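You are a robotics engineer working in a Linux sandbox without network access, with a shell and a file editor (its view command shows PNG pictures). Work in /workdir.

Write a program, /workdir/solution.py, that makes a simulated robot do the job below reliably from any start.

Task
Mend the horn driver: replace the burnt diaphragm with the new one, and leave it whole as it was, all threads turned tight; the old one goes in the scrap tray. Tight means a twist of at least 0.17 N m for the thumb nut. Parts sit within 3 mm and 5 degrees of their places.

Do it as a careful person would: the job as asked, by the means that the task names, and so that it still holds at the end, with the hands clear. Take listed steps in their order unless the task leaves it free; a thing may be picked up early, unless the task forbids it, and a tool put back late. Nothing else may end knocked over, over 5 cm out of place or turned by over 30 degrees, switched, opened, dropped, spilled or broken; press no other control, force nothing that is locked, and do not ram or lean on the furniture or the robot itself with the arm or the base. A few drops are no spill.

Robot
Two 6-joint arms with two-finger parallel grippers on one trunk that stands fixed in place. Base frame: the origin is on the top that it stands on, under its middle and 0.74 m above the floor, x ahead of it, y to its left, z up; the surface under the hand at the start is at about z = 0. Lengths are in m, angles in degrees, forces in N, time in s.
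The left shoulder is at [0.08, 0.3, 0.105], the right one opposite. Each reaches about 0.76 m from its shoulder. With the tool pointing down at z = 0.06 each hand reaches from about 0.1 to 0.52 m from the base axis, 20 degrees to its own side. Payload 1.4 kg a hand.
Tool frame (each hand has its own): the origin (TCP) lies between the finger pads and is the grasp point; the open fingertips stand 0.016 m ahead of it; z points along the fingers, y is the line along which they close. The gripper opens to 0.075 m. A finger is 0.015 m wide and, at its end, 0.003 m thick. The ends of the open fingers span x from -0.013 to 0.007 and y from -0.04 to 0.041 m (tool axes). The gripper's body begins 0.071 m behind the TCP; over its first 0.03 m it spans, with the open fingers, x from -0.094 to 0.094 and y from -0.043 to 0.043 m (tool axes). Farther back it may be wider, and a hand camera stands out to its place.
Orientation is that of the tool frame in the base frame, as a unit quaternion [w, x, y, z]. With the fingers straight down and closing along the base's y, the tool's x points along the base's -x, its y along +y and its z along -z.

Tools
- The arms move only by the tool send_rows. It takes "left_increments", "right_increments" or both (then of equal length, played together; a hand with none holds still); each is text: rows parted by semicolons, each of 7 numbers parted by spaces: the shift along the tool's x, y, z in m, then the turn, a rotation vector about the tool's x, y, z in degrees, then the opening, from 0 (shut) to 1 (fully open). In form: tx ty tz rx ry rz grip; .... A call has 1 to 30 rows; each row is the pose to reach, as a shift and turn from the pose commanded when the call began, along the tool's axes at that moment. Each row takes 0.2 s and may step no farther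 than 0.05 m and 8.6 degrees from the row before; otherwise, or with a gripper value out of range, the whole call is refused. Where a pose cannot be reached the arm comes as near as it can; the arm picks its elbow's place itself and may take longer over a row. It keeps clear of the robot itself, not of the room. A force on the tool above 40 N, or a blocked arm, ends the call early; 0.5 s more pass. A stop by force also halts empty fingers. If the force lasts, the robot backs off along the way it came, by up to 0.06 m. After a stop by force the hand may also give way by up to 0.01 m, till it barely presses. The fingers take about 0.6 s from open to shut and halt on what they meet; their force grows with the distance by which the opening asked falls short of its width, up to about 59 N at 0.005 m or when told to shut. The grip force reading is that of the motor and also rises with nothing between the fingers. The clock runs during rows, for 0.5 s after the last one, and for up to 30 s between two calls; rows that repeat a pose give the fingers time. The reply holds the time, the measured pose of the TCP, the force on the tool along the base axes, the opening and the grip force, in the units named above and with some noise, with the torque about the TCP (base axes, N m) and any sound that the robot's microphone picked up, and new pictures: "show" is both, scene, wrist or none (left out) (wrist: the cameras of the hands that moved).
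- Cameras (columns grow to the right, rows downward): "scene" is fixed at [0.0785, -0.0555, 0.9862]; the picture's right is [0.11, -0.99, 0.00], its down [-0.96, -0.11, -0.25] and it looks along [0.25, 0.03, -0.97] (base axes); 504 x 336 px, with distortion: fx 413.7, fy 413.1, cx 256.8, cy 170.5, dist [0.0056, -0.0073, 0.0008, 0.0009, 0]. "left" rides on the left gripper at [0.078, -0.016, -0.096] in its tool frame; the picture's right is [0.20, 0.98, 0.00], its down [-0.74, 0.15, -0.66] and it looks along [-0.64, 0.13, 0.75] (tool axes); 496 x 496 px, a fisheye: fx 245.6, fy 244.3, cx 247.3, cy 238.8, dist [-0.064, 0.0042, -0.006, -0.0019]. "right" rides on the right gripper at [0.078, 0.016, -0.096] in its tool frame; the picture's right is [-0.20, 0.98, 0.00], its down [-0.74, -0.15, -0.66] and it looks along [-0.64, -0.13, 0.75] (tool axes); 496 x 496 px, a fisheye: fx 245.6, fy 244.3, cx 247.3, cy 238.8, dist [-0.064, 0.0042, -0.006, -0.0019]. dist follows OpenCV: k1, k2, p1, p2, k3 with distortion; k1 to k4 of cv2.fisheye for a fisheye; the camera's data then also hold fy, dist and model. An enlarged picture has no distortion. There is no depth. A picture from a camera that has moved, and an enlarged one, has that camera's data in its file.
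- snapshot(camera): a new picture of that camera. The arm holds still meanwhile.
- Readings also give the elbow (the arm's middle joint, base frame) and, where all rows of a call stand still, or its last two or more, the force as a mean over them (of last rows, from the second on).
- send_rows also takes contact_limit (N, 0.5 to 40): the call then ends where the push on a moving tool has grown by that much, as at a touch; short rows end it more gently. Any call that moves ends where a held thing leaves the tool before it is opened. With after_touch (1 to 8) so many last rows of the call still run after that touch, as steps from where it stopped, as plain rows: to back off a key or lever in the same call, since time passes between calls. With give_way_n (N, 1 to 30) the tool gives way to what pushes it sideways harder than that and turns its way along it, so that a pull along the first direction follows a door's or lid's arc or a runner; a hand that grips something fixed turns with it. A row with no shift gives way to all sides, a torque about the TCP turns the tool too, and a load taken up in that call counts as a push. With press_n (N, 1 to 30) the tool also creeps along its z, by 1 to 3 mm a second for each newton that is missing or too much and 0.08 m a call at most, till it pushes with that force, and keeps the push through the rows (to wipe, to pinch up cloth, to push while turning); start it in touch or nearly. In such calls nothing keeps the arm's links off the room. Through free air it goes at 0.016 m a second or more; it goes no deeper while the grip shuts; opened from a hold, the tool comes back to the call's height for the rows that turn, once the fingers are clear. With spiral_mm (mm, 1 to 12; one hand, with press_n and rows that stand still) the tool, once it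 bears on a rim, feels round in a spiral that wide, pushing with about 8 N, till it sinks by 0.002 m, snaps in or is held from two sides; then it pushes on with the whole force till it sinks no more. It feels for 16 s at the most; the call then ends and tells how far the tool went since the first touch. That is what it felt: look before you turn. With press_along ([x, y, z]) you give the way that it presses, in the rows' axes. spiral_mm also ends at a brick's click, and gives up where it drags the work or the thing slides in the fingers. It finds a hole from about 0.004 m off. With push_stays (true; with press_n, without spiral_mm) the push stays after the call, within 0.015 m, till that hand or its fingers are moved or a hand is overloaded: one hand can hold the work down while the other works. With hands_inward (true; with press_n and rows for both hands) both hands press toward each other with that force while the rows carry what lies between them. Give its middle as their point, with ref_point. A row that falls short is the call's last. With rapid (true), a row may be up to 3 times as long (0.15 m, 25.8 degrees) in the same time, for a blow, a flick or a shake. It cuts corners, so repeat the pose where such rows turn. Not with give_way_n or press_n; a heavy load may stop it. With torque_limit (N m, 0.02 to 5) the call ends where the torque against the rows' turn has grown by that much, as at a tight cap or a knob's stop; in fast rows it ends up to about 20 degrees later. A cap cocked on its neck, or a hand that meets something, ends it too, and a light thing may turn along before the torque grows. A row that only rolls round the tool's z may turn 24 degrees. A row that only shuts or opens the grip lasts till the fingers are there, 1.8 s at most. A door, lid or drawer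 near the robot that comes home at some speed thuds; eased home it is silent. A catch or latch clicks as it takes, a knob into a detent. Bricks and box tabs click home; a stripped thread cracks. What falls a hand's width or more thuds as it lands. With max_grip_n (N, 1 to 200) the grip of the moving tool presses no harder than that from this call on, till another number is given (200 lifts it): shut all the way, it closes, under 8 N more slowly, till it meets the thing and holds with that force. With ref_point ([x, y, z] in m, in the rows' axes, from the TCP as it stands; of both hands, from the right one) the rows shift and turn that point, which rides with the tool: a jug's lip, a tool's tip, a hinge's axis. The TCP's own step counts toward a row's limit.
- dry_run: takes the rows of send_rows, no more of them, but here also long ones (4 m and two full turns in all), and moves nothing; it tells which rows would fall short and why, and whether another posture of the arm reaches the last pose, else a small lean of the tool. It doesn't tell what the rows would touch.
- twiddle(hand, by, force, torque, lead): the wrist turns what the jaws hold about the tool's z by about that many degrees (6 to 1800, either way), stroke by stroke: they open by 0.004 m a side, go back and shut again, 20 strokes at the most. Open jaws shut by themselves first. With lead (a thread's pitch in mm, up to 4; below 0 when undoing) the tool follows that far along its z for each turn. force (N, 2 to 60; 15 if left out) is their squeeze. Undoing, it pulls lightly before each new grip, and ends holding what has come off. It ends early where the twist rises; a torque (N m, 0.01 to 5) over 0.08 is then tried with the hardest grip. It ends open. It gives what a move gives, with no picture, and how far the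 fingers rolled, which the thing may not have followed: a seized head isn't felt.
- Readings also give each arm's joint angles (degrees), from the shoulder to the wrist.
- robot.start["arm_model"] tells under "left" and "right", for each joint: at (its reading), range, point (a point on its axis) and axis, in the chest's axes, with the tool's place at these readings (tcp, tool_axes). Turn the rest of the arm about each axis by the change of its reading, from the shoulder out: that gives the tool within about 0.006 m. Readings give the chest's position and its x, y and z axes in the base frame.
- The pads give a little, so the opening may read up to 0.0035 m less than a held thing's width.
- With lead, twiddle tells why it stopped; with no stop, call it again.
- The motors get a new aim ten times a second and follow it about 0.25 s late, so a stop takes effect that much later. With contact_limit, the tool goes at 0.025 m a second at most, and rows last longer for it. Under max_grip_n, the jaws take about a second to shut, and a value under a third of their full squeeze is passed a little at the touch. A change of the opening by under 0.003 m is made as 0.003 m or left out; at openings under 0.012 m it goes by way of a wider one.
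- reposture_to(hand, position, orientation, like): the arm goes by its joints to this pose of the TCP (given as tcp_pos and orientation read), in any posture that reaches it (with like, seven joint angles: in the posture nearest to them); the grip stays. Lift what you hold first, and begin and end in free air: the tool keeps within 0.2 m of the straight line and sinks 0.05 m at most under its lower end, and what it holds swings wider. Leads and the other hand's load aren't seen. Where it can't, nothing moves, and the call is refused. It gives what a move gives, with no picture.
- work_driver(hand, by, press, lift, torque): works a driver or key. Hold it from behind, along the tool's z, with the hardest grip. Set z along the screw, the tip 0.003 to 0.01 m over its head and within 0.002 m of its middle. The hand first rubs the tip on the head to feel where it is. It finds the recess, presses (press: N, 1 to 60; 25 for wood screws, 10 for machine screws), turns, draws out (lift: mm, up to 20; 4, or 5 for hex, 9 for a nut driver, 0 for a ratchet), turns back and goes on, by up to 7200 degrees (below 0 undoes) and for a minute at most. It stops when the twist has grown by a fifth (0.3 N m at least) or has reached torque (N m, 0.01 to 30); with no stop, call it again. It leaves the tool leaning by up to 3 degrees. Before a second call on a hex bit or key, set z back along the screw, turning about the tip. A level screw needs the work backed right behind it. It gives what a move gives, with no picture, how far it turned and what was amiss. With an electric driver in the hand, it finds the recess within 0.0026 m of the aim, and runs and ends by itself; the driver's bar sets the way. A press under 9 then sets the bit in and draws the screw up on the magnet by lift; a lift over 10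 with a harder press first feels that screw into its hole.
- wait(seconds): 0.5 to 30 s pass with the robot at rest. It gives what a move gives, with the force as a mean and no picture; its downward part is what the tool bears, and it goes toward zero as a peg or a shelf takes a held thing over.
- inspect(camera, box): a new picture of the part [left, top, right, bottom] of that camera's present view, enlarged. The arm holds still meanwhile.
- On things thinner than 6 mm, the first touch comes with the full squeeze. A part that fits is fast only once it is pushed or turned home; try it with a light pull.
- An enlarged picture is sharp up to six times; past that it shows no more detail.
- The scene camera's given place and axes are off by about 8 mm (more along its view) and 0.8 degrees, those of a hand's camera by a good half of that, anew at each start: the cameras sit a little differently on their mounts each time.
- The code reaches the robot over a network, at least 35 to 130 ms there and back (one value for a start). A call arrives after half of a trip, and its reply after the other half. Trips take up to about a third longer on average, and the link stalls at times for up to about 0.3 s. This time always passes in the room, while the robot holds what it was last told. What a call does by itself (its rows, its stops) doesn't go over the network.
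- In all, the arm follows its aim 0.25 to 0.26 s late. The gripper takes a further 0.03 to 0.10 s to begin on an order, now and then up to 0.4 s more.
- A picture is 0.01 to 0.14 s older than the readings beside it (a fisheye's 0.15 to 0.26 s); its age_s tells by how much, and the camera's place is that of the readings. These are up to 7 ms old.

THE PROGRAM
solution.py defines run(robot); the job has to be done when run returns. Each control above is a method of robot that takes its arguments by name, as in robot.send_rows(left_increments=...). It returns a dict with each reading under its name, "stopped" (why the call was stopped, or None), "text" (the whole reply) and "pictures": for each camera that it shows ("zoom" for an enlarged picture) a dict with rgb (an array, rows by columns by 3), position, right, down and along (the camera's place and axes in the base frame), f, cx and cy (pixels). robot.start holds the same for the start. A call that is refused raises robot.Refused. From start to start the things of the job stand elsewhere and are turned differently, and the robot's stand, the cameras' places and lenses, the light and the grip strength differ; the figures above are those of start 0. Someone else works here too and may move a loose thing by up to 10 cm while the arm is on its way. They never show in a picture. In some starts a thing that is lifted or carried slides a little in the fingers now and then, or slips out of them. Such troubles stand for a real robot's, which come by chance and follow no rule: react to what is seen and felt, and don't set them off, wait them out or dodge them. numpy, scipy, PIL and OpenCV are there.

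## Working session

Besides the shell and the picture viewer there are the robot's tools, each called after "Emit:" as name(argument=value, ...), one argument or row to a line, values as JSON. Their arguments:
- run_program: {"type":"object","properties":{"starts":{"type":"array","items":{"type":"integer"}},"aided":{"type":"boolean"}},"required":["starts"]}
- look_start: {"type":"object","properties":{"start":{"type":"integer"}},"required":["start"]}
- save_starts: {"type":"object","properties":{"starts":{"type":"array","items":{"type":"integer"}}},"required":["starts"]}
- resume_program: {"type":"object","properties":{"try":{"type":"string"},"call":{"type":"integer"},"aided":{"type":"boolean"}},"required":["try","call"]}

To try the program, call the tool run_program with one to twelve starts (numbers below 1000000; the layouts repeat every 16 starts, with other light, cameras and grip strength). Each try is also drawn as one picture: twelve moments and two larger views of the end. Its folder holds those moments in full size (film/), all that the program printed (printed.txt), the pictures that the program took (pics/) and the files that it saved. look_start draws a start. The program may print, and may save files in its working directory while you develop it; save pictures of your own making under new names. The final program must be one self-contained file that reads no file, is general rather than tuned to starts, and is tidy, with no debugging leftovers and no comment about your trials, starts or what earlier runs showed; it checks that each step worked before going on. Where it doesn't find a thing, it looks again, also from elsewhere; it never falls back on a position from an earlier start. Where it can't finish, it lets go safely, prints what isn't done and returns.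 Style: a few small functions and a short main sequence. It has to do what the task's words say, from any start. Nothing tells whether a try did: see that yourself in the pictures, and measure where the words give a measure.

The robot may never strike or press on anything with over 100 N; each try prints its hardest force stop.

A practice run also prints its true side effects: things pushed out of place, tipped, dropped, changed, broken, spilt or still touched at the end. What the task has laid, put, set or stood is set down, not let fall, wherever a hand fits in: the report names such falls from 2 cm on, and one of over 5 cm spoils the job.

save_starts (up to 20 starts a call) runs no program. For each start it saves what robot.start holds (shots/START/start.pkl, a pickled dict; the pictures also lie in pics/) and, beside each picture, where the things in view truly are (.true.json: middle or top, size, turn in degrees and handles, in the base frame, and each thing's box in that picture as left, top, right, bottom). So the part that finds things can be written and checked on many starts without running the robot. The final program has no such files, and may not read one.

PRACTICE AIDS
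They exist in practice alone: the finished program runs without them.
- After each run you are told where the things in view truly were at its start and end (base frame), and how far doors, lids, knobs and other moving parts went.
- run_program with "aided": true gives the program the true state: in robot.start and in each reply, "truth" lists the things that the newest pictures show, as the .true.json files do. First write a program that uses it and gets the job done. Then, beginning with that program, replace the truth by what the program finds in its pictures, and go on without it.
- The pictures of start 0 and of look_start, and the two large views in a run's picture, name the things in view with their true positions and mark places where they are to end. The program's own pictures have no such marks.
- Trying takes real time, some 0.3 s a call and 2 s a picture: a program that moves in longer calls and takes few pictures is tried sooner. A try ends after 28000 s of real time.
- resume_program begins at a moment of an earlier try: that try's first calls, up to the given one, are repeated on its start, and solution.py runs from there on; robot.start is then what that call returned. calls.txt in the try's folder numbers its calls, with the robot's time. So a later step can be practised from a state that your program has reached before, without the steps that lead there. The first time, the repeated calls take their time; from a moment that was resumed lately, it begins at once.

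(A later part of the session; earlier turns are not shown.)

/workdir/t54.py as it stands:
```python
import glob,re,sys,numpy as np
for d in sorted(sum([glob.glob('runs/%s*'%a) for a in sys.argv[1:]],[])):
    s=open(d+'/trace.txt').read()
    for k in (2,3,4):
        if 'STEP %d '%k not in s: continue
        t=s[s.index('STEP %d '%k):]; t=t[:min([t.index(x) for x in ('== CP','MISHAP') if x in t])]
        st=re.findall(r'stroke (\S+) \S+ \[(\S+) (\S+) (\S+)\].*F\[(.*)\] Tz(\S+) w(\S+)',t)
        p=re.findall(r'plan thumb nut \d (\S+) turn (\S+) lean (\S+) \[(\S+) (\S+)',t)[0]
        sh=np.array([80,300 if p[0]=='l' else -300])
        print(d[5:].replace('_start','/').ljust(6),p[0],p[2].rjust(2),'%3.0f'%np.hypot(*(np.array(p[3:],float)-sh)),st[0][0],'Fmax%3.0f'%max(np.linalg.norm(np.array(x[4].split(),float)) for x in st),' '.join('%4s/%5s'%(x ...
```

```bash
cd /workdir && python3 t54.py 030 031; sed -n '/STEP 3/,$p' runs/031_start9/trace.txt | head -90 | cut -c1-150
```

```text
030/0  r 12 397 75 Fmax  6  2.1/-0.08  1.8/-0.04  1.4/ 0.01  0.8/-0.01  2.2/ 0.03 
030/0  l  0 315 90 Fmax  3  5.7/ 0.00  5.6/-0.05  6.0/-0.03  5.1/-0.02  5.5/-0.03 
030/0  r  0 300 90 Fmax  4  6.9/-0.05  6.7/-0.04  7.4/ 0.00  6.8/-0.02  6.2/-0.01 
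030/1  l 12 436 80 Fmax  6  4.5/-0.01  6.0/-0.08  6.6/-0.01  4.1/-0.04  3.3/ 0.00 
030/1  l  0 340 90 Fmax  5  2.6/-0.04  3.6/ 0.00  3.9/ 0.01  4.9/-0.02  3.6/-0.03 
030/1  r  0 318 90 Fmax  4  4.7/ 0.00  6.8/-0.09  6.1/-0.01  6.6/-0.04  5.7/ 0.00 
030/2  r  4 324 90 Fmax  4  4.5/-0.04  4.9/-0.04  4.6/ 0.01  4.8/-0.07  4.9/-0.06 
030/2  r  4 343 90 Fmax  4  5.5/-0.07  4.9/ 0.00  4.8/-0.03  4.6/-0.01  5.1/-0.01 
030/2  r  0 245 90 Fmax  4  4.8/-0.05  5.3/-0.07  4.8/-0.01  5.5/-0.02  5.0/-0.04 
030/3  r  4 383 90 Fmax  6  6.8/-0.07  6.5/-0.05  6.7/-0.05  6.8/-0.02  6.6/-0.01 
030/3  l  8 389 90 Fmax  4  4.6/-0.03  3.7/-0.05  4.4/ 0.01  4.4/ 0.02  3.8/-0.06 
030/3  r  0 297 90 Fmax  5  7.3/-0.03  6.2/-0.02  5.9/ 0.00  5.5/ 0.02  6.4/-0.03 
030/4  r  0 318 90 Fmax  4  4.2/-0.01  5.4/-0.03  5.1/-0.08  4.8/ 0.02  5.3/-0.03 
030/4  r  0 319 90 Fmax  5  4.6/-0.08  4.7/-0.03  4.9/-0.05  5.3/-0.01  5.1/-0.03 
030/4  r  0 227 90 Fmax  4  5.9/-0.05  6.3/-0.07  6.3/-0.04  4.7/-0.01  4.8/-0.02 
030/5  r  0 330 90 Fmax  5  7.2/-0.02  5.8/-0.04  6.6/-0.03  5.7/-0.07  6.7/ 0.01 
030/5  r  0 306 90 Fmax  5  7.6/-0.04  7.1/-0.07  6.8/-0.06  6.8/-0.02  8.0/-0.07 
030/5  r  0 231 90 Fmax  5  6.1/-0.05  6.8/-0.02  5.9/ 0.02  5.8/-0.01  5.9/-0.02 
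031/10 r  4 388 90 Fmax  5  6.6/-0.05  6.1/-0.03  5.9/-0.04  5.5/-0.02  5.9/-0.03 
031/10 l  0 299 90 Fmax  3  3.4/-0.06  3.2/-0.03  3.6/-0.01  3.3/ 0.03  3.4/-0.05 
031/10 r  0 304 90 Fmax  5  7.5/-0.01  6.7/-0.05  7.0/-0.04  5.8/-0.02  6.3/ 0.02 
031/11 l 20 488 55 Fmax 29 13.6/ 0.06  5.6/-0.07  5.3/ 0.09 -0.4/-0.19 -3.2/ 0.24 FAIL
031/11 l  4 391 90 Fmax  6  4.7/-0.04  4.1/-0.04  4.8/-0.06  4.5/ 0.00  4.7/-0.07 FAIL
031/12 r  8 398 90 Fmax  5  8.3/-0.04  8.0/-0.02  6.5/-0.01  6.8/-0.02  6.4/-0.02 
031/12 l  8 397 90 Fmax  7  5.8/-0.03  6.2/-0.06  5.5/-0.01  5.6/-0.04  5.6/-0.03 
031/12 r  0 336 90 Fmax  5  6.2/-0.05  7.6/ 0.03  5.9/-0.04  6.8/-0.05  5.7/-0.01 
031/13 r  8 381 90 Fmax  5  5.1/-0.02  5.1/-0.05  6.3/-0.03  6.4/-0.02  6.1/ 0.00 
031/13 r  8 404 90 Fmax  5  5.6/-0.04  6.1/-0.05  6.9/ 0.01  7.0/-0.02  7.1/-0.02 
031/13 r  0 305 90 Fmax  5  5.6/-0.06  6.5/ 0.00  5.8/-0.04  6.3/-0.04  5.6/ 0.00 
031/14 l 16 457 70 Fmax  7  4.4/-0.01  4.1/-0.03  3.6/ 0.00  3.7/-0.05  5.4/-0.02 
031/14 l  0 362 90 Fmax  4  3.9/-0.06  3.6/-0.09  4.2/-0.02  3.5/ 0.00  4.3/-0.02 
031/14 r  0 279 90 Fmax  3  5.0/-0.04  5.4/-0.04  4.9/-0.02  5.3/-0.02  4.4/-0.01 
031/15 l  8 419 90 Fmax  6  5.7/-0.06  6.4/-0.04  5.7/-0.05  5.6/-0.01  5.2/-0.04 FAIL
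031/15 l  0 329 90 Fmax  4  5.3/-0.05  4.5/ 0.01  4.7/-0.02  4.7/-0.05  5.0/-0.02 
031/15 r  4 348 90 Fmax  6  4.9/-0.04  7.1/-0.04  6.5/-0.02  7.2/-0.03  6.5/ 0.00 
031/5  r  0 330 90 Fmax  5  7.6/-0.02  6.5/-0.04  7.2/-0.06  6.0/-0.03  8.0/-0.05 
031/5  r  0 306 90 Fmax  4  7.4/-0.08  7.6/-0.04  7.3/-0.01  6.7/-0.02  7.6/-0.05 
031/5  r  0 230 90 Fmax  4  6.5/-0.05  7.3/-0.02  5.7/-0.03  6.3/-0.03  6.4/-0.02 
031/6  r  4 382 90 Fmax  6  8.7/-0.05  8.2/-0.05  9.1/-0.05  9.4/-0.02  9.5/-0.02 
031/6  r  0 333 90 Fmax  4  5.7/-0.06  6.2/-0.01  6.0/-0.02  6.6/-0.02  5.9/-0.03 
031/6  r  0 282 90 Fmax  5  5.4/-0.06  5.9/-0.02  5.6/-0.03  5.8/-0.02  6.2/-0.07 
031/7  r 12 442 90 Fmax  6  5.2/-0.04  5.2/-0.07  4.8/-0.02  5.2/ 0.00  5.9/-0.02 
031/7  l  8 368 90 Fmax  5  3.6/-0.04  3.7/-0.05  4.3/ 0.01  4.3/-0.01  3.7/-0.02 
031/7  r  0 344 90 Fmax  5  7.3/-0.06  7.4/-0.03  7.5/-0.02  7.4/-0.04  7.5/-0.04 
031/8  r  8 388 90 Fmax  5  5.1/-0.02  6.2/-0.04  6.4/-0.04  6.0/ 0.01  5.8/-0.03 
031/8  l  8 382 90 Fmax  5  6.0/-0.07  6.8/-0.06  6.2/ 0.01  6.6/ 0.02  7.4/-0.03 
031/8  r  0 314 90 Fmax  4  5.1/-0.06  5.8/-0.05  5.1/ 0.02  5.1/ 0.01  4.9/-0.02 
031/9  l  8 413 90 Fmax  6  4.8/-0.03  4.2/-0.07  6.3/ 0.01  6.5/-0.46  6.9/-0.47 FAIL
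```

```bash
cd /workdir && sed -n '/STEP 2/,$p' runs/031_start9/trace.txt | head -100 | cut -c1-130; ls runs/031_start9; cat runs/031_start9/printed.txt
```

```text
  34   50 == STEP 2 take_off thumb nut 1
  34   50  plan thumb nut 1 l turn 0 lean 8 [386.6 22.8 76.0] t0.0 y-15.5
  37   59   grip 42 l [384.9 25.6 139.5] F[ 0.4 -0.7 -0.4] Tz0.02 w42.0 
  40   61   sight l f11 0.80 [1.2 0.5 0.6] [-0.09  0.06  0.06]
  41   61   fit thumb nut 1 on the driver f12 0.81 d[0.1 0.3 0.6] [386.7 23.1 76.6] t0.3 y-15.3
  41   61   note thumb nut 1 on the driver [386.6 22.8 76.6] t0.0 y-15.5
  47   70   stroke 90 1.1 [-2.3 -1.1 0.6] l [383.4 20.6 98.5] F[ 2.2 -3.   0.9] Tz-0.06 w22.6 
  49   76   stroke 90 1.6 [-1.4 -0.0 2.2] l [384.1 21.5 100.1] F[ 1.4 -0.5  1. ] Tz-0.07 w22.6 
  51   82   stroke 90 2.1 [-0.1 1.4 2.4] l [385.3 22.8 100.3] F[ 3.6 -3.9  2.8] Tz-0.03 w22.4 
  53   88   stroke 90 2.6 [0.3 2.2 2.5] l [385.7 23.6 100.4] F[ 0.9  0.2 -0.5] Tz-0.06 w22.4 
  55   94   stroke 90 3.1 [-0.1 1.4 2.9] l [385.4 22.9 100.8] F[ 2.6 -2.1  2.1] Tz-0.06 w22.6 
  57  100   stroke 90 3.6 [-0.6 1.2 4.3] l [385.0 22.6 102.2] F[ 1.4 -2.5  0.3] Tz-0.03 w22.6 
  59  106   stroke 90 4.1 [-0.4 1.5 4.9] l [385.1 23.0 102.8] F[ 1.2 -1.5 -1. ] Tz-0.05 w22.4 
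  61  112   stroke 90 4.6 [-0.5 1.4 5.1] l [384.9 22.8 103.0] F[ 2.3 -2.3  0.8] Tz-0.07 w22.6 
  63  118   stroke 90 5.0 [-0.5 1.7 6.0] l [384.9 23.1 103.9] F[ 3.1 -2.   1.9] Tz-0.05 w22.4 
  65  125   stroke 90 5.0 [-0.7 1.5 4.8] l [384.7 22.9 102.7] F[-0.3 -0.1 -2.6] Tz-0.03 w22.8 
  67  131   stroke 90 5.0 [-0.5 1.6 4.2] l [385.2 23.0 102.1] F[ 0.6 -1.3 -1.1] Tz-0.07 w22.8 
  69  137   stroke 90 5.0 [-0.5 1.9 6.3] l [385.0 23.3 104.2] F[-0.8  0.2 -0.2] Tz0.01 w22.6 
  71  143   stroke 90 5.0 [-4.4 -2.0 6.5] l [381.3 19.7 104.4] F[ 0.3  0.4 -1.8] Tz-0.46 w24.0 
  73  150   stroke 90 5.0 [-4.1 -2.3 6.9] l [381.5 19.5 104.8] F[ 1.6 -1.9  0.1] Tz-0.47 w24.0 
  76  153   sight l f13 0.78 [-0.0 0.2 -0.0] [0.21 0.2  0.02]
  79  156   grip 18 l [384.8 23.4 103.4] F[ 1.  -0.8  1.9] Tz0.01 w24.0 
  80  157  MISHAP the thumb nut 1 does not come loose
  86  164  RECOVERED l [384.6 23.1 103.8] F[-0.6  0.3 -0.6] Tz0.01 w35.9  r [276.9 -302.0 159.1] F[0.6 0.7 1.2] Tz-0.03 w75.0 
  86  164  plan thumb nut 1 l turn 0 lean 8 [386.6 22.8 82.2] t0.0 y-15.5
  89  167   grip 42 l [385.0 23.9 140.3] F[ 0.1 -0.2 -0.2] Tz0.00 w41.8 
  92  169   sight l f14 0.78 [0.9 0.9 -0.8] [-0.14  0.02 -0.11]
  93  169   fit thumb nut 1 on the driver f15 0.79 d[0.1 0.1 0.1] [386.7 22.9 82.3] t0.3 y-21.4
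  93  169   note thumb nut 1 on the driver [386.6 22.8 82.3] t0.0 y-15.5
 100  178   STOP l [398.2 13.3 107.1] F[ 0.5 -1.2  1.4] Tz-0.03 w16.8 stopped in row 7 (left hand): the held thing left the tool; 
 100  178  MISHAP the left hand was stopped: stopped in row 7 (left hand): the held thing left the tool; the commanded pose is now
 106  184  RECOVERED l [400.4 11.2 107.4] F[-0.7  1.1 -1.1] Tz-0.01 w29.1  r [275.9 -301.8 157.5] F[ 0.6  0.2 -0.4] Tz0.01 w75.0 
 106  184  plan thumb nut 1 l turn 0 lean 8 [386.6 22.8 82.3] t0.0 y-15.5
 109  188   grip 42 l [385.2 23.0 140.4] F[ 0.  -0.5 -0.2] Tz0.03 w42.0 
 112  190   sight l f16 0.77 [-1.0 -0.8 -0.8] [ 0.14  0.13 -0.01]
 113  190   fit thumb nut 1 on the driver f17 0.79 d[0.1 0.2 0.3] [386.7 23.0 82.6] t0.3 y-21.3
 113  190   note thumb nut 1 on the driver [386.6 22.8 82.6] t0.0 y-15.5
 122  202   stroke 90 5.0 [-3.3 -0.8 2.3] l [382.7 20.8 100.2] F[ 1.7 -0.3  0.9] Tz-0.43 w24.0 
 124  208   stroke 90 5.0 [-4.2 -2.3 4.7] l [381.5 19.4 102.6] F[ 1.3 -1.6 -0.2] Tz-0.41 w24.0 
 126  215   stroke 90 5.0 [-6.5 -4.0 4.3] l [379.3 17.9 102.3] F[-0.1 -1.6  0.8] Tz-0.57 w23.8 
 129  218   sight l f18 0.80 [0.6 -0.1 -0.2] [ 0.02 -0.01  0.19]
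 130  219   grip 18 l [385.1 23.9 106.1] F[-0.1  1.9  0. ] Tz0.01 w23.8 
 131  220  MISHAP the thumb nut 1 does not come loose
 137  226  RECOVERED l [385.6 23.6 106.1] F[-0.9  0.3  0.6] Tz0.00 w35.9  r [274.4 -302.2 156.2] F[1.1 0.1 0.9] Tz0.01 w75.0 
 137  226  plan thumb nut 1 l turn 0 lean 8 [386.6 22.8 82.2] t0.0 y-15.5
 140  230   grip 42 l [384.3 24.9 138.0] F[ 0.1  0.4 -1. ] Tz0.00 w41.8 
 143  231   sight l f19 0.79 [-0.2 -0.2 0.3] [-0.02 -0.03  0.02]
 144  231   fit thumb nut 1 on the driver f20 0.78 d[0.4 0.1 0.2] [387.0 22.9 82.4] t0.3 y-21.5
 144  231   note thumb nut 1 on the driver [386.6 22.8 82.4] t0.0 y-15.5
 149  240   stroke 90 5.0 [-2.4 -0.6 6.3] l [383.4 21.1 104.2] F[ 2.  -3.2  2.4] Tz0.01 w24.0 
 151  246   stroke 90 5.0 [-2.6 -1.2 6.0] l [383.0 20.5 103.9] F[ 1.2 -1.3  0.5] Tz-0.22 w24.0 
 153  252   STOP l [399.0 19.0 105.5] F[ 2.3  0.8 -0.2] Tz-0.08 w17.9 stopped in row 8 (left hand): the held thing left the tool; 
 153  252  MISHAP the left hand was stopped: stopped in row 8 (left hand): the held thing left the tool; the commanded pose is now
 159  258  RECOVERED l [403.2 18.7 105.7] F[-1.   0.6 -0.3] Tz-0.03 w29.8  r [272.3 -302.0 153.5] F[-0.5 -0.2  0. ] Tz-0.01 w75.0 
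 159  258  plan thumb nut 1 l turn 0 lean 8 [386.6 22.8 82.4] t0.0 y-15.5
 162  263   grip 42 l [384.7 25.9 141.1] F[ 0.6 -1.3  0.3] Tz0.04 w41.8 
 165  265   sight l f21 0.79 [0.2 0.0 0.2] [ 0.12 -0.11 -0.05]
 166  265   fit thumb nut 1 on the driver f22 0.83 d[0.1 0.2 0.0] [386.7 23.0 82.5] t0.3 y-15.9
 166  265   note thumb nut 1 on the driver [386.6 22.8 82.5] t0.0 y-15.5
 173  276   stroke 90 5.0 [-5.9 -3.4 2.1] l [380.1 18.3 100.0] F[-1.9 -1.3 -2.7] Tz-0.36 w24.1 
 175  282   stroke 90 5.0 [-2.9 -1.0 3.5] l [382.9 20.7 101.4] F[ 3.  -3.1  1.2] Tz-0.28 w24.0 
 177  288   stroke 90 5.0 [-2.4 -0.3 3.1] l [383.2 21.3 101.0] F[ 3.9 -2.1  1.1] Tz-0.38 w24.0 
 180  291   sight l f23 0.79 [0.2 0.1 -0.0] [0.06 0.1  0.16]
 181  292   grip 18 l [386.4 22.6 105.3] F[-2.5  2.3 -0.4] Tz0.03 w23.8 
 182  293  MISHAP the thumb nut 1 does not come loose
 188  300  RECOVERED l [386.1 21.8 106.7] F[ 0.2 -0.1  0.8] Tz-0.01 w35.9  r [270.8 -301.9 151.8] F[0.2 0.3 0.2] Tz0.00 w75.0 
 188  300  plan thumb nut 1 l turn 0 lean 8 [386.6 22.8 82.2] t0.0 y-15.5
 191  302   grip 42 l [384.5 24.3 139.6] F[ 1.3 -1.7  0.6] Tz-0.02 w41.8 
 194  304   sight l f24 0.79 [0.1 -0.0 -0.3] [-0.07 -0.04  0.1 ]
 195  304   fit thumb nut 1 on the driver f25 0.82 d[0.2 -0.1 0.1] [386.8 22.7 82.3] t0.3 y-16.2
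 195  304   note thumb nut 1 on the driver [386.6 22.8 82.3] t0.0 y-15.5
 200  313   stroke 90 5.0 [-2.1 0.1 3.8] l [383.7 21.8 101.7] F[ 2.7 -2.7  0.1] Tz0.02 w23.8 
 202  319   stroke 90 5.0 [-2.0 0.7 3.6] l [383.7 22.3 101.5] F[-1.1  1.4 -1. ] Tz-0.05 w23.8 
 204  325   stroke 90 5.0 [-2.9 -1.2 4.2] l [382.9 20.5 102.1] F[ 1.1 -2.2  0.7] Tz0.00 w23.0 
 207  328   sight l f26 0.79 [0.0 0.0 -0.1] [-0.04 -0.08 -0.12]
 210  331   grip 18 l [385.5 23.1 104.2] F[-3.4  2.3  0.1] Tz0.00 w22.6 
 211  332  MISHAP the thumb nut 1 does not come loose
 217  339  RECOVERED l [385.9 22.7 106.6] F[-1.3  0.5 -1.5] Tz-0.02 w34.7  r [270.1 -301.8 151.4] F[ 0.2  1.  -0.5] Tz0.02 w75.0 
calls.txt
cp_1.pkl
f001.jpg
f001.pkl
f002.jpg
f002.pkl
f003.jpg
f003.pkl
f004.jpg
f004.pkl
f005.jpg
f005.pkl
f006.jpg
f006.pkl
f007.jpg
f007.pkl
f008.jpg
f008.pkl
f009.jpg
f009.pkl
f010.jpg
f010.pkl
f011.jpg
f011.pkl
f012.jpg
f012.pkl
f013.jpg
f013.pkl
f014.jpg
f014.pkl
f015.jpg
f015.pkl
f016.jpg
f016.pkl
f017.jpg
f017.pkl
f018.jpg
f018.pkl
f019.jpg
f019.pkl
f020.jpg
f020.pkl
f021.jpg
f021.pkl
f022.jpg
f022.pkl
f023.jpg
f023.pkl
f024.jpg
f024.pkl
f025.jpg
f025.pkl
f026.jpg
f026.pkl
film
film.png
pics
printed.txt
solution.py
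trace.txt
the thumb nut 1 does not come loose; trying again
the left hand was stopped: stopped in row 7 (left hand): the held thing left the tool; the commanded pose is now the measured one; trying again
the thumb nut 1 does not come loose; trying again
the left hand was stopped: stopped in row 8 (left hand): the held thing left the tool; the commanded pose is now the measured one; trying again
the thumb nut 1 does not come loose; trying again
the thumb nut 1 does not come loose; giving up
Not done: take off the thumb nut 1; take off the thumb nut 2; take off the thumb nut 3; take off the back cover; scrap the burnt diaphragm; put on the new diaphragm; put on the back cover; tighten the thumb nut 1; tighten the thumb nut 2; tighten the thumb nut 3
```

```bash
cd /workdir && sed -n '/STEP 2/,/STEP 3/p' runs/031_start15/trace.txt | head -70 | cut -c1-130; echo; sed -n '/STEP 2/,$p' runs/031_start11/trace.txt | head -110 | cut -c1-130
```

```text
  38   51 == STEP 2 take_off thumb nut 1
  38   51  plan thumb nut 1 l turn 0 lean 8 [392.5 20.8 76.0] t0.0 y11.4
  41   61   grip 42 l [394.5 22.0 139.7] F[-0.2  0.4 -0.4] Tz0.04 w42.2 
  44   63   sight l f11 0.68 [2.0 4.2 0.2] [-0.02  0.16  0.02]
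  45   63   fit thumb nut 1 on the driver f12 0.86 d[0.1 0.4 0.7] [392.6 21.3 76.7] t0.4 y11.5
  45   63   note thumb nut 1 on the driver [392.5 20.8 76.7] t0.0 y11.4
  51   73   stroke 90 1.2 [-0.9 -0.1 1.5] l [390.7 19.8 99.4] F[-0.6 -1.2  0.1] Tz-0.02 w23.8 
  53   79   stroke 90 1.7 [-1.0 0.1 1.6] l [390.6 19.9 99.5] F[-1.4  0.3 -1.1] Tz-0.04 w23.8 
  55   85   stroke 90 2.2 [-0.7 0.9 1.9] l [390.9 20.6 99.8] F[-0.2  0.6 -0.8] Tz-0.07 w23.8 
  57   91   stroke 90 2.7 [-1.1 1.4 1.7] l [390.6 21.2 99.6] F[-0.5 -0.2 -0.5] Tz-0.02 w23.8 
  59   97   stroke 90 3.2 [-1.5 -0.0 3.0] l [390.1 19.7 100.9] F[ 0.2 -0.4  0.9] Tz-0.09 w23.5 
  61  103   stroke 90 3.7 [-0.1 1.3 4.0] l [391.4 21.0 101.9] F[ 4.  -4.1  1. ] Tz-0.06 w23.5 
  63  109   stroke 90 4.2 [-1.4 0.3 3.3] l [390.2 20.1 101.2] F[-1.4  0.4  0.3] Tz-0.07 w23.5 
  65  115   stroke 90 4.7 [0.2 1.2 5.2] l [391.7 21.0 103.1] F[ 4.  -3.   0.9] Tz-0.05 w23.1 
  67  121   stroke 90 5.0 [-0.4 0.2 6.0] l [391.1 20.1 103.9] F[ 3.  -1.4  0.8] Tz-0.04 w23.1 
  69  127   stroke 90 5.0 [-0.3 1.2 5.7] l [391.2 20.8 103.6] F[ 1.7 -0.3  0.1] Tz-0.06 w23.1 
  71  133   stroke 90 5.0 [-0.8 0.9 6.4] l [390.7 20.6 104.3] F[-1.3  0.8  0.2] Tz-0.04 w22.8 
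  73  139   stroke 90 5.0 [-0.7 1.0 5.7] l [390.8 20.7 103.6] F[-0.2 -0.6 -0.7] Tz-0.05 w22.8 
  75  145   stroke 90 5.0 [-1.4 -0.0 5.6] l [390.1 19.8 103.5] F[ 3.4 -2.4  1.3] Tz-0.01 w22.8 
  77  152   stroke 90 5.0 [-2.6 -1.2 5.2] l [389.0 18.5 103.1] F[ 1.  -1.8 -0.6] Tz-0.04 w23.5 
  80  155   sight l f13 0.68 [0.6 0.3 -0.1] [-0.06 -0.08 -0.07]
  83  158   grip 18 l [391.7 21.0 102.0] F[-2.4  1.4  0.1] Tz-0.02 w23.1 
  84  159  MISHAP the thumb nut 1 does not come loose
  90  166  RECOVERED l [390.7 22.5 97.5] F[-0.5  1.  -1.3] Tz0.01 w35.0  r [280.1 -299.5 158.6] F[-0.6  0.3  0. ] Tz0.00 w75.1 
  90  166  plan thumb nut 1 l turn 0 lean 12 [392.5 20.8 82.2] t0.0 y11.4
  93  169   grip 42 l [390.8 22.6 145.5] F[ 1.3 -0.4  0.5] Tz0.02 w42.2 
  96  171   sight l f14 0.67 [-0.1 0.0 -0.8] [-0.16  0.09  0.1 ]
  97  171   fit thumb nut 1 on the driver f15 0.76 d[0.1 0.5 0.6] [392.6 21.4 82.8] t0.4 y19.2
  97  171   note thumb nut 1 on the driver [392.5 20.8 82.8] t0.0 y11.4
 102  180   STOP l [381.7 9.8 108.1] F[-1.2 -2.7  1.8] Tz-0.07 w17.7 stopped in row 11 (left hand): the held thing left the tool; 
 102  180  MISHAP the left hand was stopped: stopped in row 11 (left hand): the held thing left the tool; the commanded pose is no
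 108  187  RECOVERED l [379.0 7.9 110.0] F[ 1.2 -0.4  1. ] Tz-0.04 w29.6  r [280.1 -299.5 158.7] F[ 0.4 -0.5  0.5] Tz-0.01 w75.1 
 108  187  plan thumb nut 1 l turn 0 lean 12 [392.5 20.8 82.8] t0.0 y11.4
 111  194   grip 42 l [392.5 20.8 147.2] F[-1.5  1.2  0. ] Tz0.04 w41.5 
 114  196   sight l f16 0.66 [-1.0 -1.4 0.2] [0.17 0.04 0.22]
 115  196   fit thumb nut 1 on the driver f17 0.14 None
 116  196   fit thumb nut 1 on the driver f18 0.62 d[-0.2 0.1 1.0] [392.3 21.0 83.8] t19.2 y5.8
 116  196   note thumb nut 1 on the bench [392.3 21.0 83.8] t19.2 y5.8
 116  196  plan thumb nut 1 l turn 27 lean 16 [392.3 21.0 83.8] t19.2 y5.8
 119  203   grip 42 l [393.2 27.6 139.9] F[-0.5 -0.2  0.3] Tz-0.01 w41.5 
 122  205   fit thumb nut 1 on the bench f22 0.83 d[-1.3 -1.4 -0.3] [391.1 19.6 83.5] t19.7 y3.4
 122  205   note thumb nut 1 on the bench [391.1 19.6 83.5] t19.7 y3.4
 125  209   grip 18 l [393.0 25.0 102.4] F[ 2.6 -0.8  1. ] Tz-0.01 w22.8 
 129  213   fit thumb nut 1 in the hand f23 0.86 d[-0.0 0.2 0.1] [390.9 18.5 103.6] t19.3 y3.7
 129  213   held [2.4 0.3 19.3] [-15.37  -0.45] l [392.8 23.7 122.3] F[-1.   0.9 -1.2] Tz0.03 w22.8 
 133  218  set_down [182.0 40.0 12.0] t0.0 y-42.3
 136  222   fit thumb nut 1 in the hand f24 0.79 d[-0.1 -0.1 -0.2] [181.8 39.9 40.9] t0.1 y-42.7
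 136  222   held [2.4 0.3 19.4] [-15.54  -0.41] l [180.5 42.5 60.3] F[ 0.5 -1.3 -0.4] Tz0.01 w22.8 
 141  227   lower 0.6 from [0.2 -0.2 9.0] to [-0.7 -0.2 0.6] l [180.0 42.4 32.0] F[-0.4  1.6  9.2] Tz-0.03 w22.8 
 143  229   grip 36 l [179.3 42.0 32.8] F[ 0.7  0.6 -0.6] Tz0.00 w35.7 
 143  229   note thumb nut 1 on the bench [181.4 39.8 12.6] t0.0 y-42.6
 146  232   fit thumb nut 1 on the bench f25 0.65 d[-0.3 -0.4 0.7] [181.0 39.4 13.3] t0.1 y-42.7
 146  232   note thumb nut 1 on the bench [181.0 39.4 13.3] t0.0 y-42.7
 146  232 == CP 2 call 146
 146  232 == STEP 3 take_off thumb nut 2

  39   53 == STEP 2 take_off thumb nut 1
  39   53  plan thumb nut 1 l turn 0 lean 20 [391.9 -74.8 76.0] t0.0 y-6.6
  42   64   grip 42 l [388.7 -71.1 130.4] F[ 1.2 -0.5  0.2] Tz0.01 w42.0 
  45   66   sight l f14 0.74 [2.1 2.3 0.6] [-0.16  0.02  0.11]
  46   66   fit thumb nut 1 on the driver f15 0.66 d[0.2 0.3 0.3] [392.1 -74.6 76.3] t0.2 y-6.5
  46   66   note thumb nut 1 on the driver [391.9 -74.8 76.3] t0.0 y-6.6
  51   74   stroke 55 0.6 [1.2 0.7 7.2] l [389.4 -74.5 104.6] F[-2.1  4.2  0.5] Tz-0.05 w24.1 
  53   78   stroke 55 0.9 [-0.0 0.4 2.5] l [388.5 -74.8 100.0] F[ 0.6 -1.5  3.3] Tz-0.07 w22.7 
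  55   83   stroke 55 1.2 [2.0 -0.4 5.7] l [390.3 -75.5 103.0] F[ 1.1 -0.3  3.8] Tz-0.04 w23.7 
  57   88   stroke 55 1.5 [0.2 0.5 3.9] l [388.7 -74.8 101.2] F[ 2.7 -2.1  3.8] Tz-0.03 w24.1 
  59   92   stroke 55 1.8 [-0.2 0.8 1.8] l [388.4 -74.3 99.2] F[0.8 0.3 0. ] Tz-0.06 w22.7 
  61   97   stroke 55 2.1 [-0.5 0.8 3.4] l [388.1 -74.4 100.8] F[ 1.1 -2.1  4. ] Tz0.03 w23.7 
  63  101   stroke 55 2.4 [0.1 0.4 2.7] l [388.6 -74.8 100.1] F[0.6 1.5 0.7] Tz-0.05 w23.9 
  65  106   stroke 55 2.7 [-0.3 0.3 2.9] l [388.2 -74.9 100.3] F[-0.9  3.5 -0.4] Tz-0.02 w22.7 
  67  110   stroke 55 3.0 [-1.0 0.6 0.7] l [387.7 -74.8 98.2] F[ 2.1 -1.9  2.1] Tz-0.05 w23.5 
  69  115   stroke 55 3.3 [1.3 -1.4 7.2] l [389.7 -76.4 104.6] F[-1.1  3.2 -0.4] Tz-0.08 w24.1 
  71  119   stroke 55 3.6 [1.2 0.4 9.1] l [389.5 -74.7 106.4] F[0.4 0.  2.9] Tz-0.07 w22.6 
  73  124   stroke 55 3.8 [0.3 1.3 6.0] l [388.8 -73.9 103.4] F[-0.3  1.4  0.7] Tz-0.01 w23.7 
  75  129   stroke 55 4.1 [1.6 -0.3 12.4] l [389.8 -75.3 109.7] F[-2.5  1.6  2.6] Tz-0.08 w23.9 
  77  134   stroke 55 4.4 [-0.4 -0.0 1.2] l [388.4 -75.2 98.6] F[ 1.4 -1.8  3.1] Tz-0.06 w22.7 
  79  138   stroke 55 4.7 [1.5 -0.0 1.2] l [390.1 -75.3 98.6] F[-13.3  13.6   0. ] Tz0.02 w22.9 
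  81  144   stroke 55 5.0 [2.7 -0.3 7.2] l [391.0 -75.4 104.5] F[-18.4  21.9   2.3] Tz0.06 w22.6 
  83  148   stroke 55 5.0 [1.0 0.0 6.8] l [389.5 -75.1 104.2] F[-10.   12.5  -0.1] Tz0.08 w22.6 
  85  153   stroke 55 5.0 [-0.5 -1.4 3.3] l [388.1 -76.5 100.7] F[-0.9  1.  -0.1] Tz-0.06 w23.9 
  87  158   stroke 55 5.0 [4.5 -2.9 13.6] l [392.6 -77.7 111.0] F[-10.   11.6   0.9] Tz0.06 w23.9 
  89  162   stroke 55 5.0 [3.5 -1.3 5.6] l [391.8 -76.2 103.0] F[-0.4  2.1  1.3] Tz-0.07 w22.6 
  91  166   stroke 55 5.0 [5.4 -3.9 5.3] l [393.6 -78.8 102.7] F[-15.2  17.   -0.3] Tz0.09 w22.9 
  93  171   stroke 55 5.0 [-8.4 -0.3 -0.4] l [380.9 -75.6 97.1] F[-0.6  1.7  0. ] Tz-0.19 w22.5 
  95  176   stroke 55 5.0 [-3.4 -4.2 -3.2] l [385.5 -79.4 94.3] F[-19.6  21.8  -2.8] Tz0.24 w22.5 
  97  181   STOP l [378.4 -75.3 105.1] F[0.  0.1 0.2] Tz-0.03 w17.5 stopped in row 7 (left hand): the held thing left the tool; th
  97  181  MISHAP the left hand was stopped: stopped in row 7 (left hand): the held thing left the tool; the commanded pose is now
 103  188  RECOVERED l [378.4 -75.6 105.1] F[ 0.6 -0.3  1. ] Tz-0.02 w29.5  r [280.1 -301.8 161.4] F[-0.2  0.8 -0.4] Tz-0.01 w75.0
 103  188  plan thumb nut 1 l turn 0 lean 20 [391.9 -74.8 76.3] t0.0 y-6.6
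 106  193   grip 42 l [390.0 -71.1 137.7] F[-0.8  1.2 -0.4] Tz0.01 w41.5 
 111  196   sight l f20 0.76 [-10.4 5.2 0.4] [-3.12 -0.04 -9.09]
 112  196   fit thumb nut 1 on the driver f21 0.88 d[0.2 0.1 5.9] [392.1 -74.8 82.2] t0.1 y9.4
 112  196   note thumb nut 1 on the driver [391.9 -74.8 82.2] t0.0 y-6.6
 120  210   STOP l [405.8 -80.0 110.9] F[-0.1  0.5 -1.3] Tz0.01 w17.8 stopped in row 5 (left hand): the held thing left the tool; 
 120  210  MISHAP the left hand was stopped: stopped in row 5 (left hand): the held thing left the tool; the commanded pose is now
 126  217  RECOVERED l [403.4 -77.9 114.2] F[-1.   2.4  0.2] Tz0.03 w29.8  r [280.0 -302.3 161.4] F[-0.2 -0.3  0.2] Tz0.00 w75.0 
 126  217  plan thumb nut 1 l turn 0 lean 24 [391.9 -74.8 82.2] t0.0 y-6.6
 129  222   grip 42 l [387.5 -73.0 145.5] F[ 1.2 -1.6  0.7] Tz0.02 w41.9 
 132  224   sight l f22 0.73 [-0.1 0.8 -0.6] [-0.53 -0.18  0.1 ]
 133  224   fit thumb nut 1 on the driver f23 0.89 d[0.2 0.1 0.0] [392.1 -74.7 82.2] t0.2 y-19.1
 133  224   note thumb nut 1 on the driver [391.9 -74.8 82.2] t0.0 y-6.6
 137  231   stroke 55 5.0 [2.2 -0.2 7.2] l [390.1 -75.4 104.3] F[-0.5  2.1  0.5] Tz-0.24 w22.6 
 139  235   stroke 55 5.0 [1.5 -2.6 11.9] l [389.2 -77.5 109.0] F[0.6 0.4 1.2] Tz-0.10 w22.6 
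 141  240   stroke 55 5.0 [-0.8 0.1 1.7] l [387.4 -75.2 98.9] F[-0.6  3.1  0. ] Tz-0.16 w22.7 
 143  245   stroke 55 5.0 [-9.1 1.5 -2.0] l [379.7 -73.9 95.3] F[-1.2  0.6  2. ] Tz-0.21 w22.5 
 145  249   stroke 55 5.0 [-1.4 -1.4 0.2] l [386.8 -76.5 97.4] F[-0.4  0.9 -0.2] Tz-0.05 w22.7 
 148  252   sight l f24 0.77 [0.4 0.6 0.2] [ 0.05 -0.23  0.01]
 151  256   grip 18 l [389.2 -71.6 104.9] F[ 0.1  1.  -1.4] Tz0.01 w23.4 
 155  259   fit thumb nut 1 in the hand f25 0.84 d[1.1 -0.4 3.4] [393.5 -75.2 107.8] t2.9 y1.9
 155  259   held [3.3 0.4 20.7] [-21.36  -0.47] l [389.3 -71.4 128.0] F[-2.2  2.  -2. ] Tz0.01 w22.7 
 158  264  set_down [294.0 140.0 12.0] t0.0 y15.8
 161  267   fit thumb nut 1 in the hand f26 0.63 d[-0.0 0.0 -0.2] [293.7 139.8 39.8] t0.2 y15.2
 161  267   held [3.2 0.4 20.9] [-21.36  -0.45] l [289.6 142.3 60.4] F[-0.4  0.5  0.1] Tz-0.02 w22.7 
 165  272   lower 4.1 from [-0.8 0.3 7.3] to [0.2 -0.2 4.1] l [290.1 142.3 36.7] F[-1.6  1.  10.1] Tz-0.01 w22.7 
 167  274   grip 36 l [290.6 142.4 37.5] F[-0.1 -0.7 -1.4] Tz0.00 w35.7 
 167  274   note thumb nut 1 on the bench [294.2 139.8 16.1] t0.0 y15.9
 170  276   fit thumb nut 1 on the bench f27 0.61 d[0.4 0.4 1.0] [294.5 140.1 17.2] t0.4 y16.8
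 170  276   note thumb nut 1 on the bench [294.5 140.1 17.2] t0.0 y16.8
 170  276 == CP 2 call 170
 170  276 == STEP 3 take_off thumb nut 2
 170  276  plan thumb nut 2 l turn 0 lean 4 [311.3 -14.9 76.0] t0.0 y-6.6
 173  283   grip 42 l [312.0 -14.8 142.1] F[-0.8  0.8 -0.1] Tz0.01 w41.9 
 176  285   sight l f28 0.73 [-5.4 -9.5 -0.6] [ 1.78  0.06 -0.61]
 177  285   fit thumb nut 2 on the driver f29 0.68 d[-0.1 0.3 0.5] [311.1 -14.6 76.5] t0.3 y-6.6
 177  285   note thumb nut 2 on the driver [311.3 -14.9 76.5] t0.0 y-6.6
 182  294   stroke 90 1.0 [5.2 -0.9 1.0] l [315.4 -16.3 99.0] F[1.  0.4 0.3] Tz-0.07 w24.1 
 184  300   stroke 90 1.5 [7.7 0.1 1.0] l [317.7 -15.4 98.9] F[ 3.8 -3.9  1.2] Tz-0.06 w24.1 
 186  306   stroke 90 2.0 [8.0 0.7 2.3] l [317.9 -14.8 100.2] F[ 2.5 -2.6  0.8] Tz-0.05 w24.1 
 188  312   stroke 90 2.5 [7.8 -0.1 2.9] l [317.6 -15.5 100.8] F[ 4.1 -4.2  0.8] Tz0.00 w24.1 
 190  318   stroke 90 3.0 [8.5 0.7 1.9] l [318.4 -14.8 99.8] F[ 2.9 -3.2  1.2] Tz-0.02 w24.1 
 192  324   stroke 90 3.5 [7.8 -0.3 2.9] l [317.6 -15.7 100.8] F[ 4.2 -4.2  1.2] Tz-0.06 w24.1 
 194  330   stroke 90 4.0 [6.8 0.1 2.2] l [316.8 -15.4 100.2] F[ 1.6 -0.4 -1.6] Tz-0.05 w24.1 
 196  336   stroke 90 4.5 [7.7 -0.3 4.7] l [317.5 -15.7 102.6] F[ 4.4 -2.6  1. ] Tz-0.04 w23.9 
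 198  342   stroke 90 5.0 [8.9 0.8 4.1] l [318.8 -14.8 102.1] F[ 3.6 -1.9  0.5] Tz-0.04 w22.5 
 200  349   stroke 90 5.0 [9.2 1.4 4.8] l [319.0 -14.1 102.7] F[ 4.6 -3.7  0.4] Tz-0.06 w22.6 
 202  355   stroke 90 5.0 [8.0 -0.1 4.5] l [317.9 -15.6 102.4] F[ 4.8 -3.4  0.8] Tz0.00 w22.6 
 204  361   stroke 90 5.0 [7.7 0.6 4.7] l [317.7 -15.0 102.6] F[ 1.3 -0.8 -2.1] Tz-0.07 w22.6 
 206  367   STOP l [328.5 -9.0 103.0] F[-0.7  0.8  0.3] Tz0.01 w17.5 stopped in row 11 (left hand): the held thing left the tool; 
 206  367  MISHAP the left hand was stopped: stopped in row 11 (left hand): the held thing left the tool; the commanded pose is no
 212  374  RECOVERED l [327.9 -9.9 103.4] F[-0.7 -0.5 -0.5] Tz-0.01 w29.6  r [279.7 -302.8 161.3] F[-0.2 -0.3  0.1] Tz0.00 w75.0 
 212  374  plan thumb nut 2 l turn 0 lean 4 [311.3 -14.9 76.5] t0.0 y-6.6
 215  380   grip 42 l [307.5 -14.8 138.7] F[ 0.8 -0.2  0.2] Tz0.04 w41.6 
 218  382   sight l f30 0.69 [-0.8 -0.2 -0.4] [ 0.06  0.09 -0.17]
 219  382   fit thumb nut 2 on the driver f31 0.81 d[-0.2 0.3 6.2] [311.1 -14.6 82.7] t0.3 y-21.1
 219  382   note thumb nut 2 on the driver [311.3 -14.9 82.7] t0.0 y-6.6
 224  390   STOP l [320.1 -25.1 105.0] F[ 0.3 -0.5  0.6] Tz-0.06 w17.9 stopped in row 7 (left hand): the held thing left the tool;
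 224  390  MISHAP the left hand was stopped: stopped in row 7 (left hand): the held thing left the tool; the commanded pose is now
 230  397  RECOVERED l [324.4 -25.7 106.5] F[-1.5  2.2  0. ] Tz0.01 w30.0  r [279.7 -302.8 161.3] F[ 0.9 -0.5  0.1] Tz0.00 w75.0 
 230  397  plan thumb nut 2 l turn 0 lean 8 [311.3 -14.9 82.7] t0.0 y-6.6
 233  401   grip 42 l [310.0 -13.9 142.7] F[ 0.9 -0.8  0.6] Tz0.01 w42.0 
 236  403   sight l f32 0.73 [-1.0 0.5 -1.0] [-0.18  0.31  0.29]
 237  403   fit thumb nut 2 on the driver f33 0.79 d[-0.1 0.3 0.1] [311.2 -14.6 82.7] t0.4 y-21.1
 237  403   note thumb nut 2 on the driver [311.3 -14.9 82.7] t0.0 y-6.6
 242  412   stroke 90 5.0 [-4.5 -4.3 4.3] l [305.9 -19.8 102.2] F[ 1.6 -3.3 -0.5] Tz-0.33 w23.0 
 244  417   STOP l [314.8 -26.6 103.9] F[-1.2  0.8 -2.1] Tz-0.03 w17.3 stopped in row 6 (left hand): the held thing left the tool;
 244  417  MISHAP the left hand was stopped: stopped in row 6 (left hand): the held thing left the tool; the commanded pose is now
 250  424  RECOVERED l [314.3 -30.7 103.8] F[ 0.1 -0.4 -0.6] Tz-0.01 w29.3  r [279.8 -302.9 161.3] F[-0.3  0.1  0.1] Tz-0.02 w75.0
 250  424  plan thumb nut 2 l turn 0 lean 8 [311.3 -14.9 82.7] t0.0 y-6.6
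 253  427   grip 42 l [309.9 -14.1 145.7] F[-1.   1.3 -1. ] Tz0.00 w42.3 
 256  429   sight l f34 0.74 [0.6 0.6 0.3] [-0.11 -0.01  0.06]
 257  429   fit thumb nut 2 on the driver f35 0.82 d[-0.1 0.3 0.1] [311.1 -14.6 82.8] t0.5 y-21.2
 257  429   note thumb nut 2 on the driver [311.3 -14.9 82.8] t0.0 y-6.6
 261  437   STOP l [319.9 -25.1 105.9] F[ 2.2 -2.6  0.3] Tz-0.02 w17.4 stopped in row 7 (left hand): the held thing left the tool;
 261  437  MISHAP the left hand was stopped: stopped in row 7 (left hand): the held thing left the tool; the commanded pose is now
 267  444  RECOVERED l [323.2 -26.0 106.3] F[-1.1  1.3 -1.5] Tz0.01 w29.4  r [279.8 -302.9 161.3] F[-0.1  0.3  0.2] Tz-0.01 w75.0 
 267  444  plan thumb nut 2 l turn 0 lean 8 [311.3 -14.9 82.8] t0.0 y-6.6
```

```bash
cd /workdir && cat dev/x_wig.py; cat src/dbg.py; sed -n 60,92p runs/031_start9/calls.txt | cut -c1-160
```

```text
_LOG = []
def _pl(r, p, h, way, *a, **k):
    _LOG.append((h.side, p, np.array(way), h.cmd_after, h.arm.inverse(h.read_pose)[0], k.get('free', True)))
    pickle.dump(_LOG, open('joints.pkl', 'wb'))
_send = Counted.__getattr__
def _getattr(self, name):
    f = _send(self, name)
    if name != 'send_rows': return f
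    def call(**kw):
        for h in _T['bench'].hands:
            if h.side + '_increments' in kw:
                v = np.array(kw[h.side + '_increments'].split(';')[-1].split(), float)
                h.cmd_after = h.cmd_pose = h.cmd_pose @ twist(np.r_[v[:3], np.radians(v[3:6])])
        return f(**kw)
    return call
Counted.__getattr__ = _getattr
def _before(h, *a, **k):
    if not hasattr(h, 'cmd_pose'): h.cmd_pose = h.arm.forward(h.aim + h.lag + h.give)[0]
    return (h.aim.copy(), h.lag.copy(), h.give.copy())
hook(Hand, 'play', _pl, _before)

def wiggle(hand, T, radius, n=10):
    way = [hand.joints_for(shift(radius * np.cos(a), radius * np.sin(a)) @ T) for a in np.linspace(0, 2 * np.pi, n + 1)]
    hand.play(way + way[1:3], free=False)

def screw_on(bench, thing):
    hand, place = bring(bench, thing, lambda: bench.driver @ thing.seat)
    place = inv(bench.driver) @ place
    trials = [(2, a, 3) for a in (0, 90, 180, 270)] + [(3, a, 3) for a in (45, 135, 225, 315)] + [(2.5, a, 5) for a in (0, 90, 180, 270)] + [(2.5, a, 1.5) for a in (0, 90, 180, 270)]
    for r, a, b in trials:
        aside = np.array([.5, 1.3]) + r * np.array([np.cos(np.radians(a)), np.sin(np.radians(a))])
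        for turn in range(2):
            bench.sight(hand); bench.feel(hand)
            T = shift(*.001 * aside) @ bench.driver @ place @ inv(hand.held)
            hover = raised(T, thing.entry + .003)
            if apart(hand.pose, hover) > .006: hand.step(raised(hover, .006))
            hand.settle(hover, .0008)
        T0 = shift(.0005, .0013) @ bench.driver @ place @ inv(hand.held)
        tr('TRIAL', r, a, b, 'at', mm(hand.pose[:3, 3] - T0[:3, 3]))
        height = hand.lower(T)
        for radius in (1.5, 2.5, 3.5, 4.5, 5.5, 6.5):
            if hand.pose[2, 3] - T[2, 3] < height - .0022 or height < .009: break
            wiggle(hand, raised(T, height - b / 1000), radius / 1000)
            tr('  WIG', radius, mm(hand.pose[:3, 3] - T0[:3, 3]), state(hand))
        here = hand.pose
        hand.lower(shift(*(here - T)[:2, 3]) @ T)
        tr('RESULT', mm(hand.pose[:3, 3] - T0[:3, 3]))
        hand.step(hand.pose, free=False)
        hand.step(raised(hand.pose, .01), pace=.004)
        hand.step(raised(hover, .002))

import pickle, time
np.set_printoptions(precision=2, suppress=True, linewidth=170)
_n = [0]
def things(r, name): return [t for t in r.get('truth', []) if t['name'] == name]
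def fmt(T): return '%s tilt(%.1f %.1f) yaw %.1f' % ((T[:3, 3] * 1000).round(1), *np.degrees(T[:2, 2] * np.sign(T[2, 2])), heading(T[:3, 0] * np.sign(T[2, 2])))
def log(h, tag=''):
    print(tag, h.side[0], 't%.0f' % h.reply['time_s'], fmt(h.pose), 'F', h.reading('wrist_force'), 'T', h.reading('wrist_torque'), 'w%.1f' % (h.width * 1000), h.reading('grasp_force'), h.reply['stopped'] or '')
def extra(h):
    print('   >>', ' | '.join(l for l in h.reply['text'].split('\n') if not l.startswith(('left_', 'right_', 'chest', 'time_s'))))
def keep(view, tag, **kw):
    _n[0] += 1
    pickle.dump(dict(picture=view.picture, camera=view.camera, tool=view.tool, width=view.width, **kw), open('%03d_%s.pkl' % (_n[0], tag), 'wb'))
def overlay(view, items, k=1):
    im = cv2.resize((255 * (view.picture['rgb'] / 255.) ** 0.6).astype(np.uint8), None, fx=k, fy=k, interpolation=cv2.INTER_CUBIC)
    for (part, T), col in zip(items, [(0, 255, 0), (255, 0, 255), (0, 255, 255), (255, 255, 0)] * 3):
        P, D = view.edges(part, T)
        for u in view.pixels(T, P): cv2.circle(im, tuple(int(round(((v + .5) * k - .5) * 16)) for v in u), 9, col, -1, cv2.LINE_AA, 4)
    return im
def load(f):
    d = pickle.load(open(f, 'rb')); v = View(d['picture'], d['camera'], d['tool'], d['width']); v.d = d; return v
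def tile(ims, cols, out='v/a.png', k=1):
    ims = [np.pad(i[:496 * 2, :], ((0, max(0, ims[0].shape[1] - i.shape[0])), (0, max(0, ims[0].shape[1] - i.shape[1])), (0, 0)))[:ims[0].shape[1], :ims[0].shape[1]] for i in ims]
    ims += [ims[0] * 0] * (-len(ims) % cols)
    cv2.imwrite(out, cv2.resize(np.vstack([np.hstack(ims[i:i + cols]) for i in range(0, len(ims), cols)])[:, :, ::-1], None, fx=k, fy=k, interpolation=cv2.INTER_AREA))

class Counted:
    def __init__(self, robot, n=0): self.robot, self.n, self.start, self.Refused = robot, n, robot.start, robot.Refused
    def __getattr__(self, name):
        def call(**kw):
            reply = getattr(self.robot, name)(**kw)
            self.n += 1
            return reply
        return call
def _plain(o, seen):
    if isinstance(o, (Counted,)): return '@robot'
    if isinstance(o, dict): return {k: _plain(v, seen) for k, v in o.items()}
    if isinstance(o, (list, tuple)): return type(o)(_plain(v, seen) for v in o)
    if type(o).__name__ in ('Bench', 'Hand', 'Arm', 'Thing', 'View'):
        if id(o) in seen: return {'@ref': id(o)}
        seen.add(id(o)); return {'@cls': type(o).__name__, '@id': id(o), 'd': _plain(o.__dict__, seen)}
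    return o
def _live(o, robot, made):
    if isinstance(o, str) and o == '@robot': return robot
    if isinstance(o, dict):
        if '@ref' in o: return made[o['@ref']]
        if '@cls' in o:
            x = made[o['@id']] = object.__new__(globals()[o['@cls']]); x.__dict__.update(_live(o['d'], robot, made)); return x
        return {k: _live(v, robot, made) for k, v in o.items()}
    if isinstance(o, (list, tuple)): return type(o)(_live(v, robot, made) for v in o)
    return o
def checkpoint(bench, tag):
    pickle.dump((bench.robot.n, _plain(bench, set())), open('cp_%s.pkl' % tag, 'wb'))
    print('== CP', tag, 'call', bench.robot.n, 't%.0f' % max(h.reply['time_s'] for h in bench.hands))
def restore(robot, run, tag):
    n, d = pickle.load(open('/workdir/runs/%s/cp_%s.pkl' % (run, tag), 'rb'))
    return _live(d, Counted(robot, n), {})
def downward(point, yaw): return grasp(point, yaw) @ shift(z=.01)
def loadfit(f):
    d = pickle.load(open(f, 'rb')); d['picture']['rgb'] = cv2.imdecode(d['picture']['rgb'], 1)
    v = View(d['picture'], d['camera'], d['tool'], d['width']); v.screens = d['screens']; v.d = d; return v
60 109.3 s send_rows
61 112.3 s send_rows
62 115.3 s send_rows
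63 118.4 s send_rows
64 121.4 s send_rows
65 124.6 s send_rows
66 127.7 s send_rows
67 130.7 s send_rows
68 133.7 s send_rows
69 136.7 s send_rows
70 139.7 s send_rows
71 142.7 s send_rows
72 146.0 s send_rows
73 149.5 s send_rows
74 151.5 s send_rows
75 152.6 s wait
76 152.7 s inspect
77 153.9 s send_rows
78 154.7 s send_rows
79 155.6 s send_rows
80 156.6 s send_rows
81 158.2 s wait
82 159.0 s send_rows
83 160.4 s send_rows
84 162.0 s wait
85 162.8 s send_rows
86 163.6 s send_rows
87 165.0 s send_rows
88 165.8 s send_rows
89 166.8 s send_rows
90 167.8 s send_rows
91 168.9 s wait
92 169.0 s inspect
```

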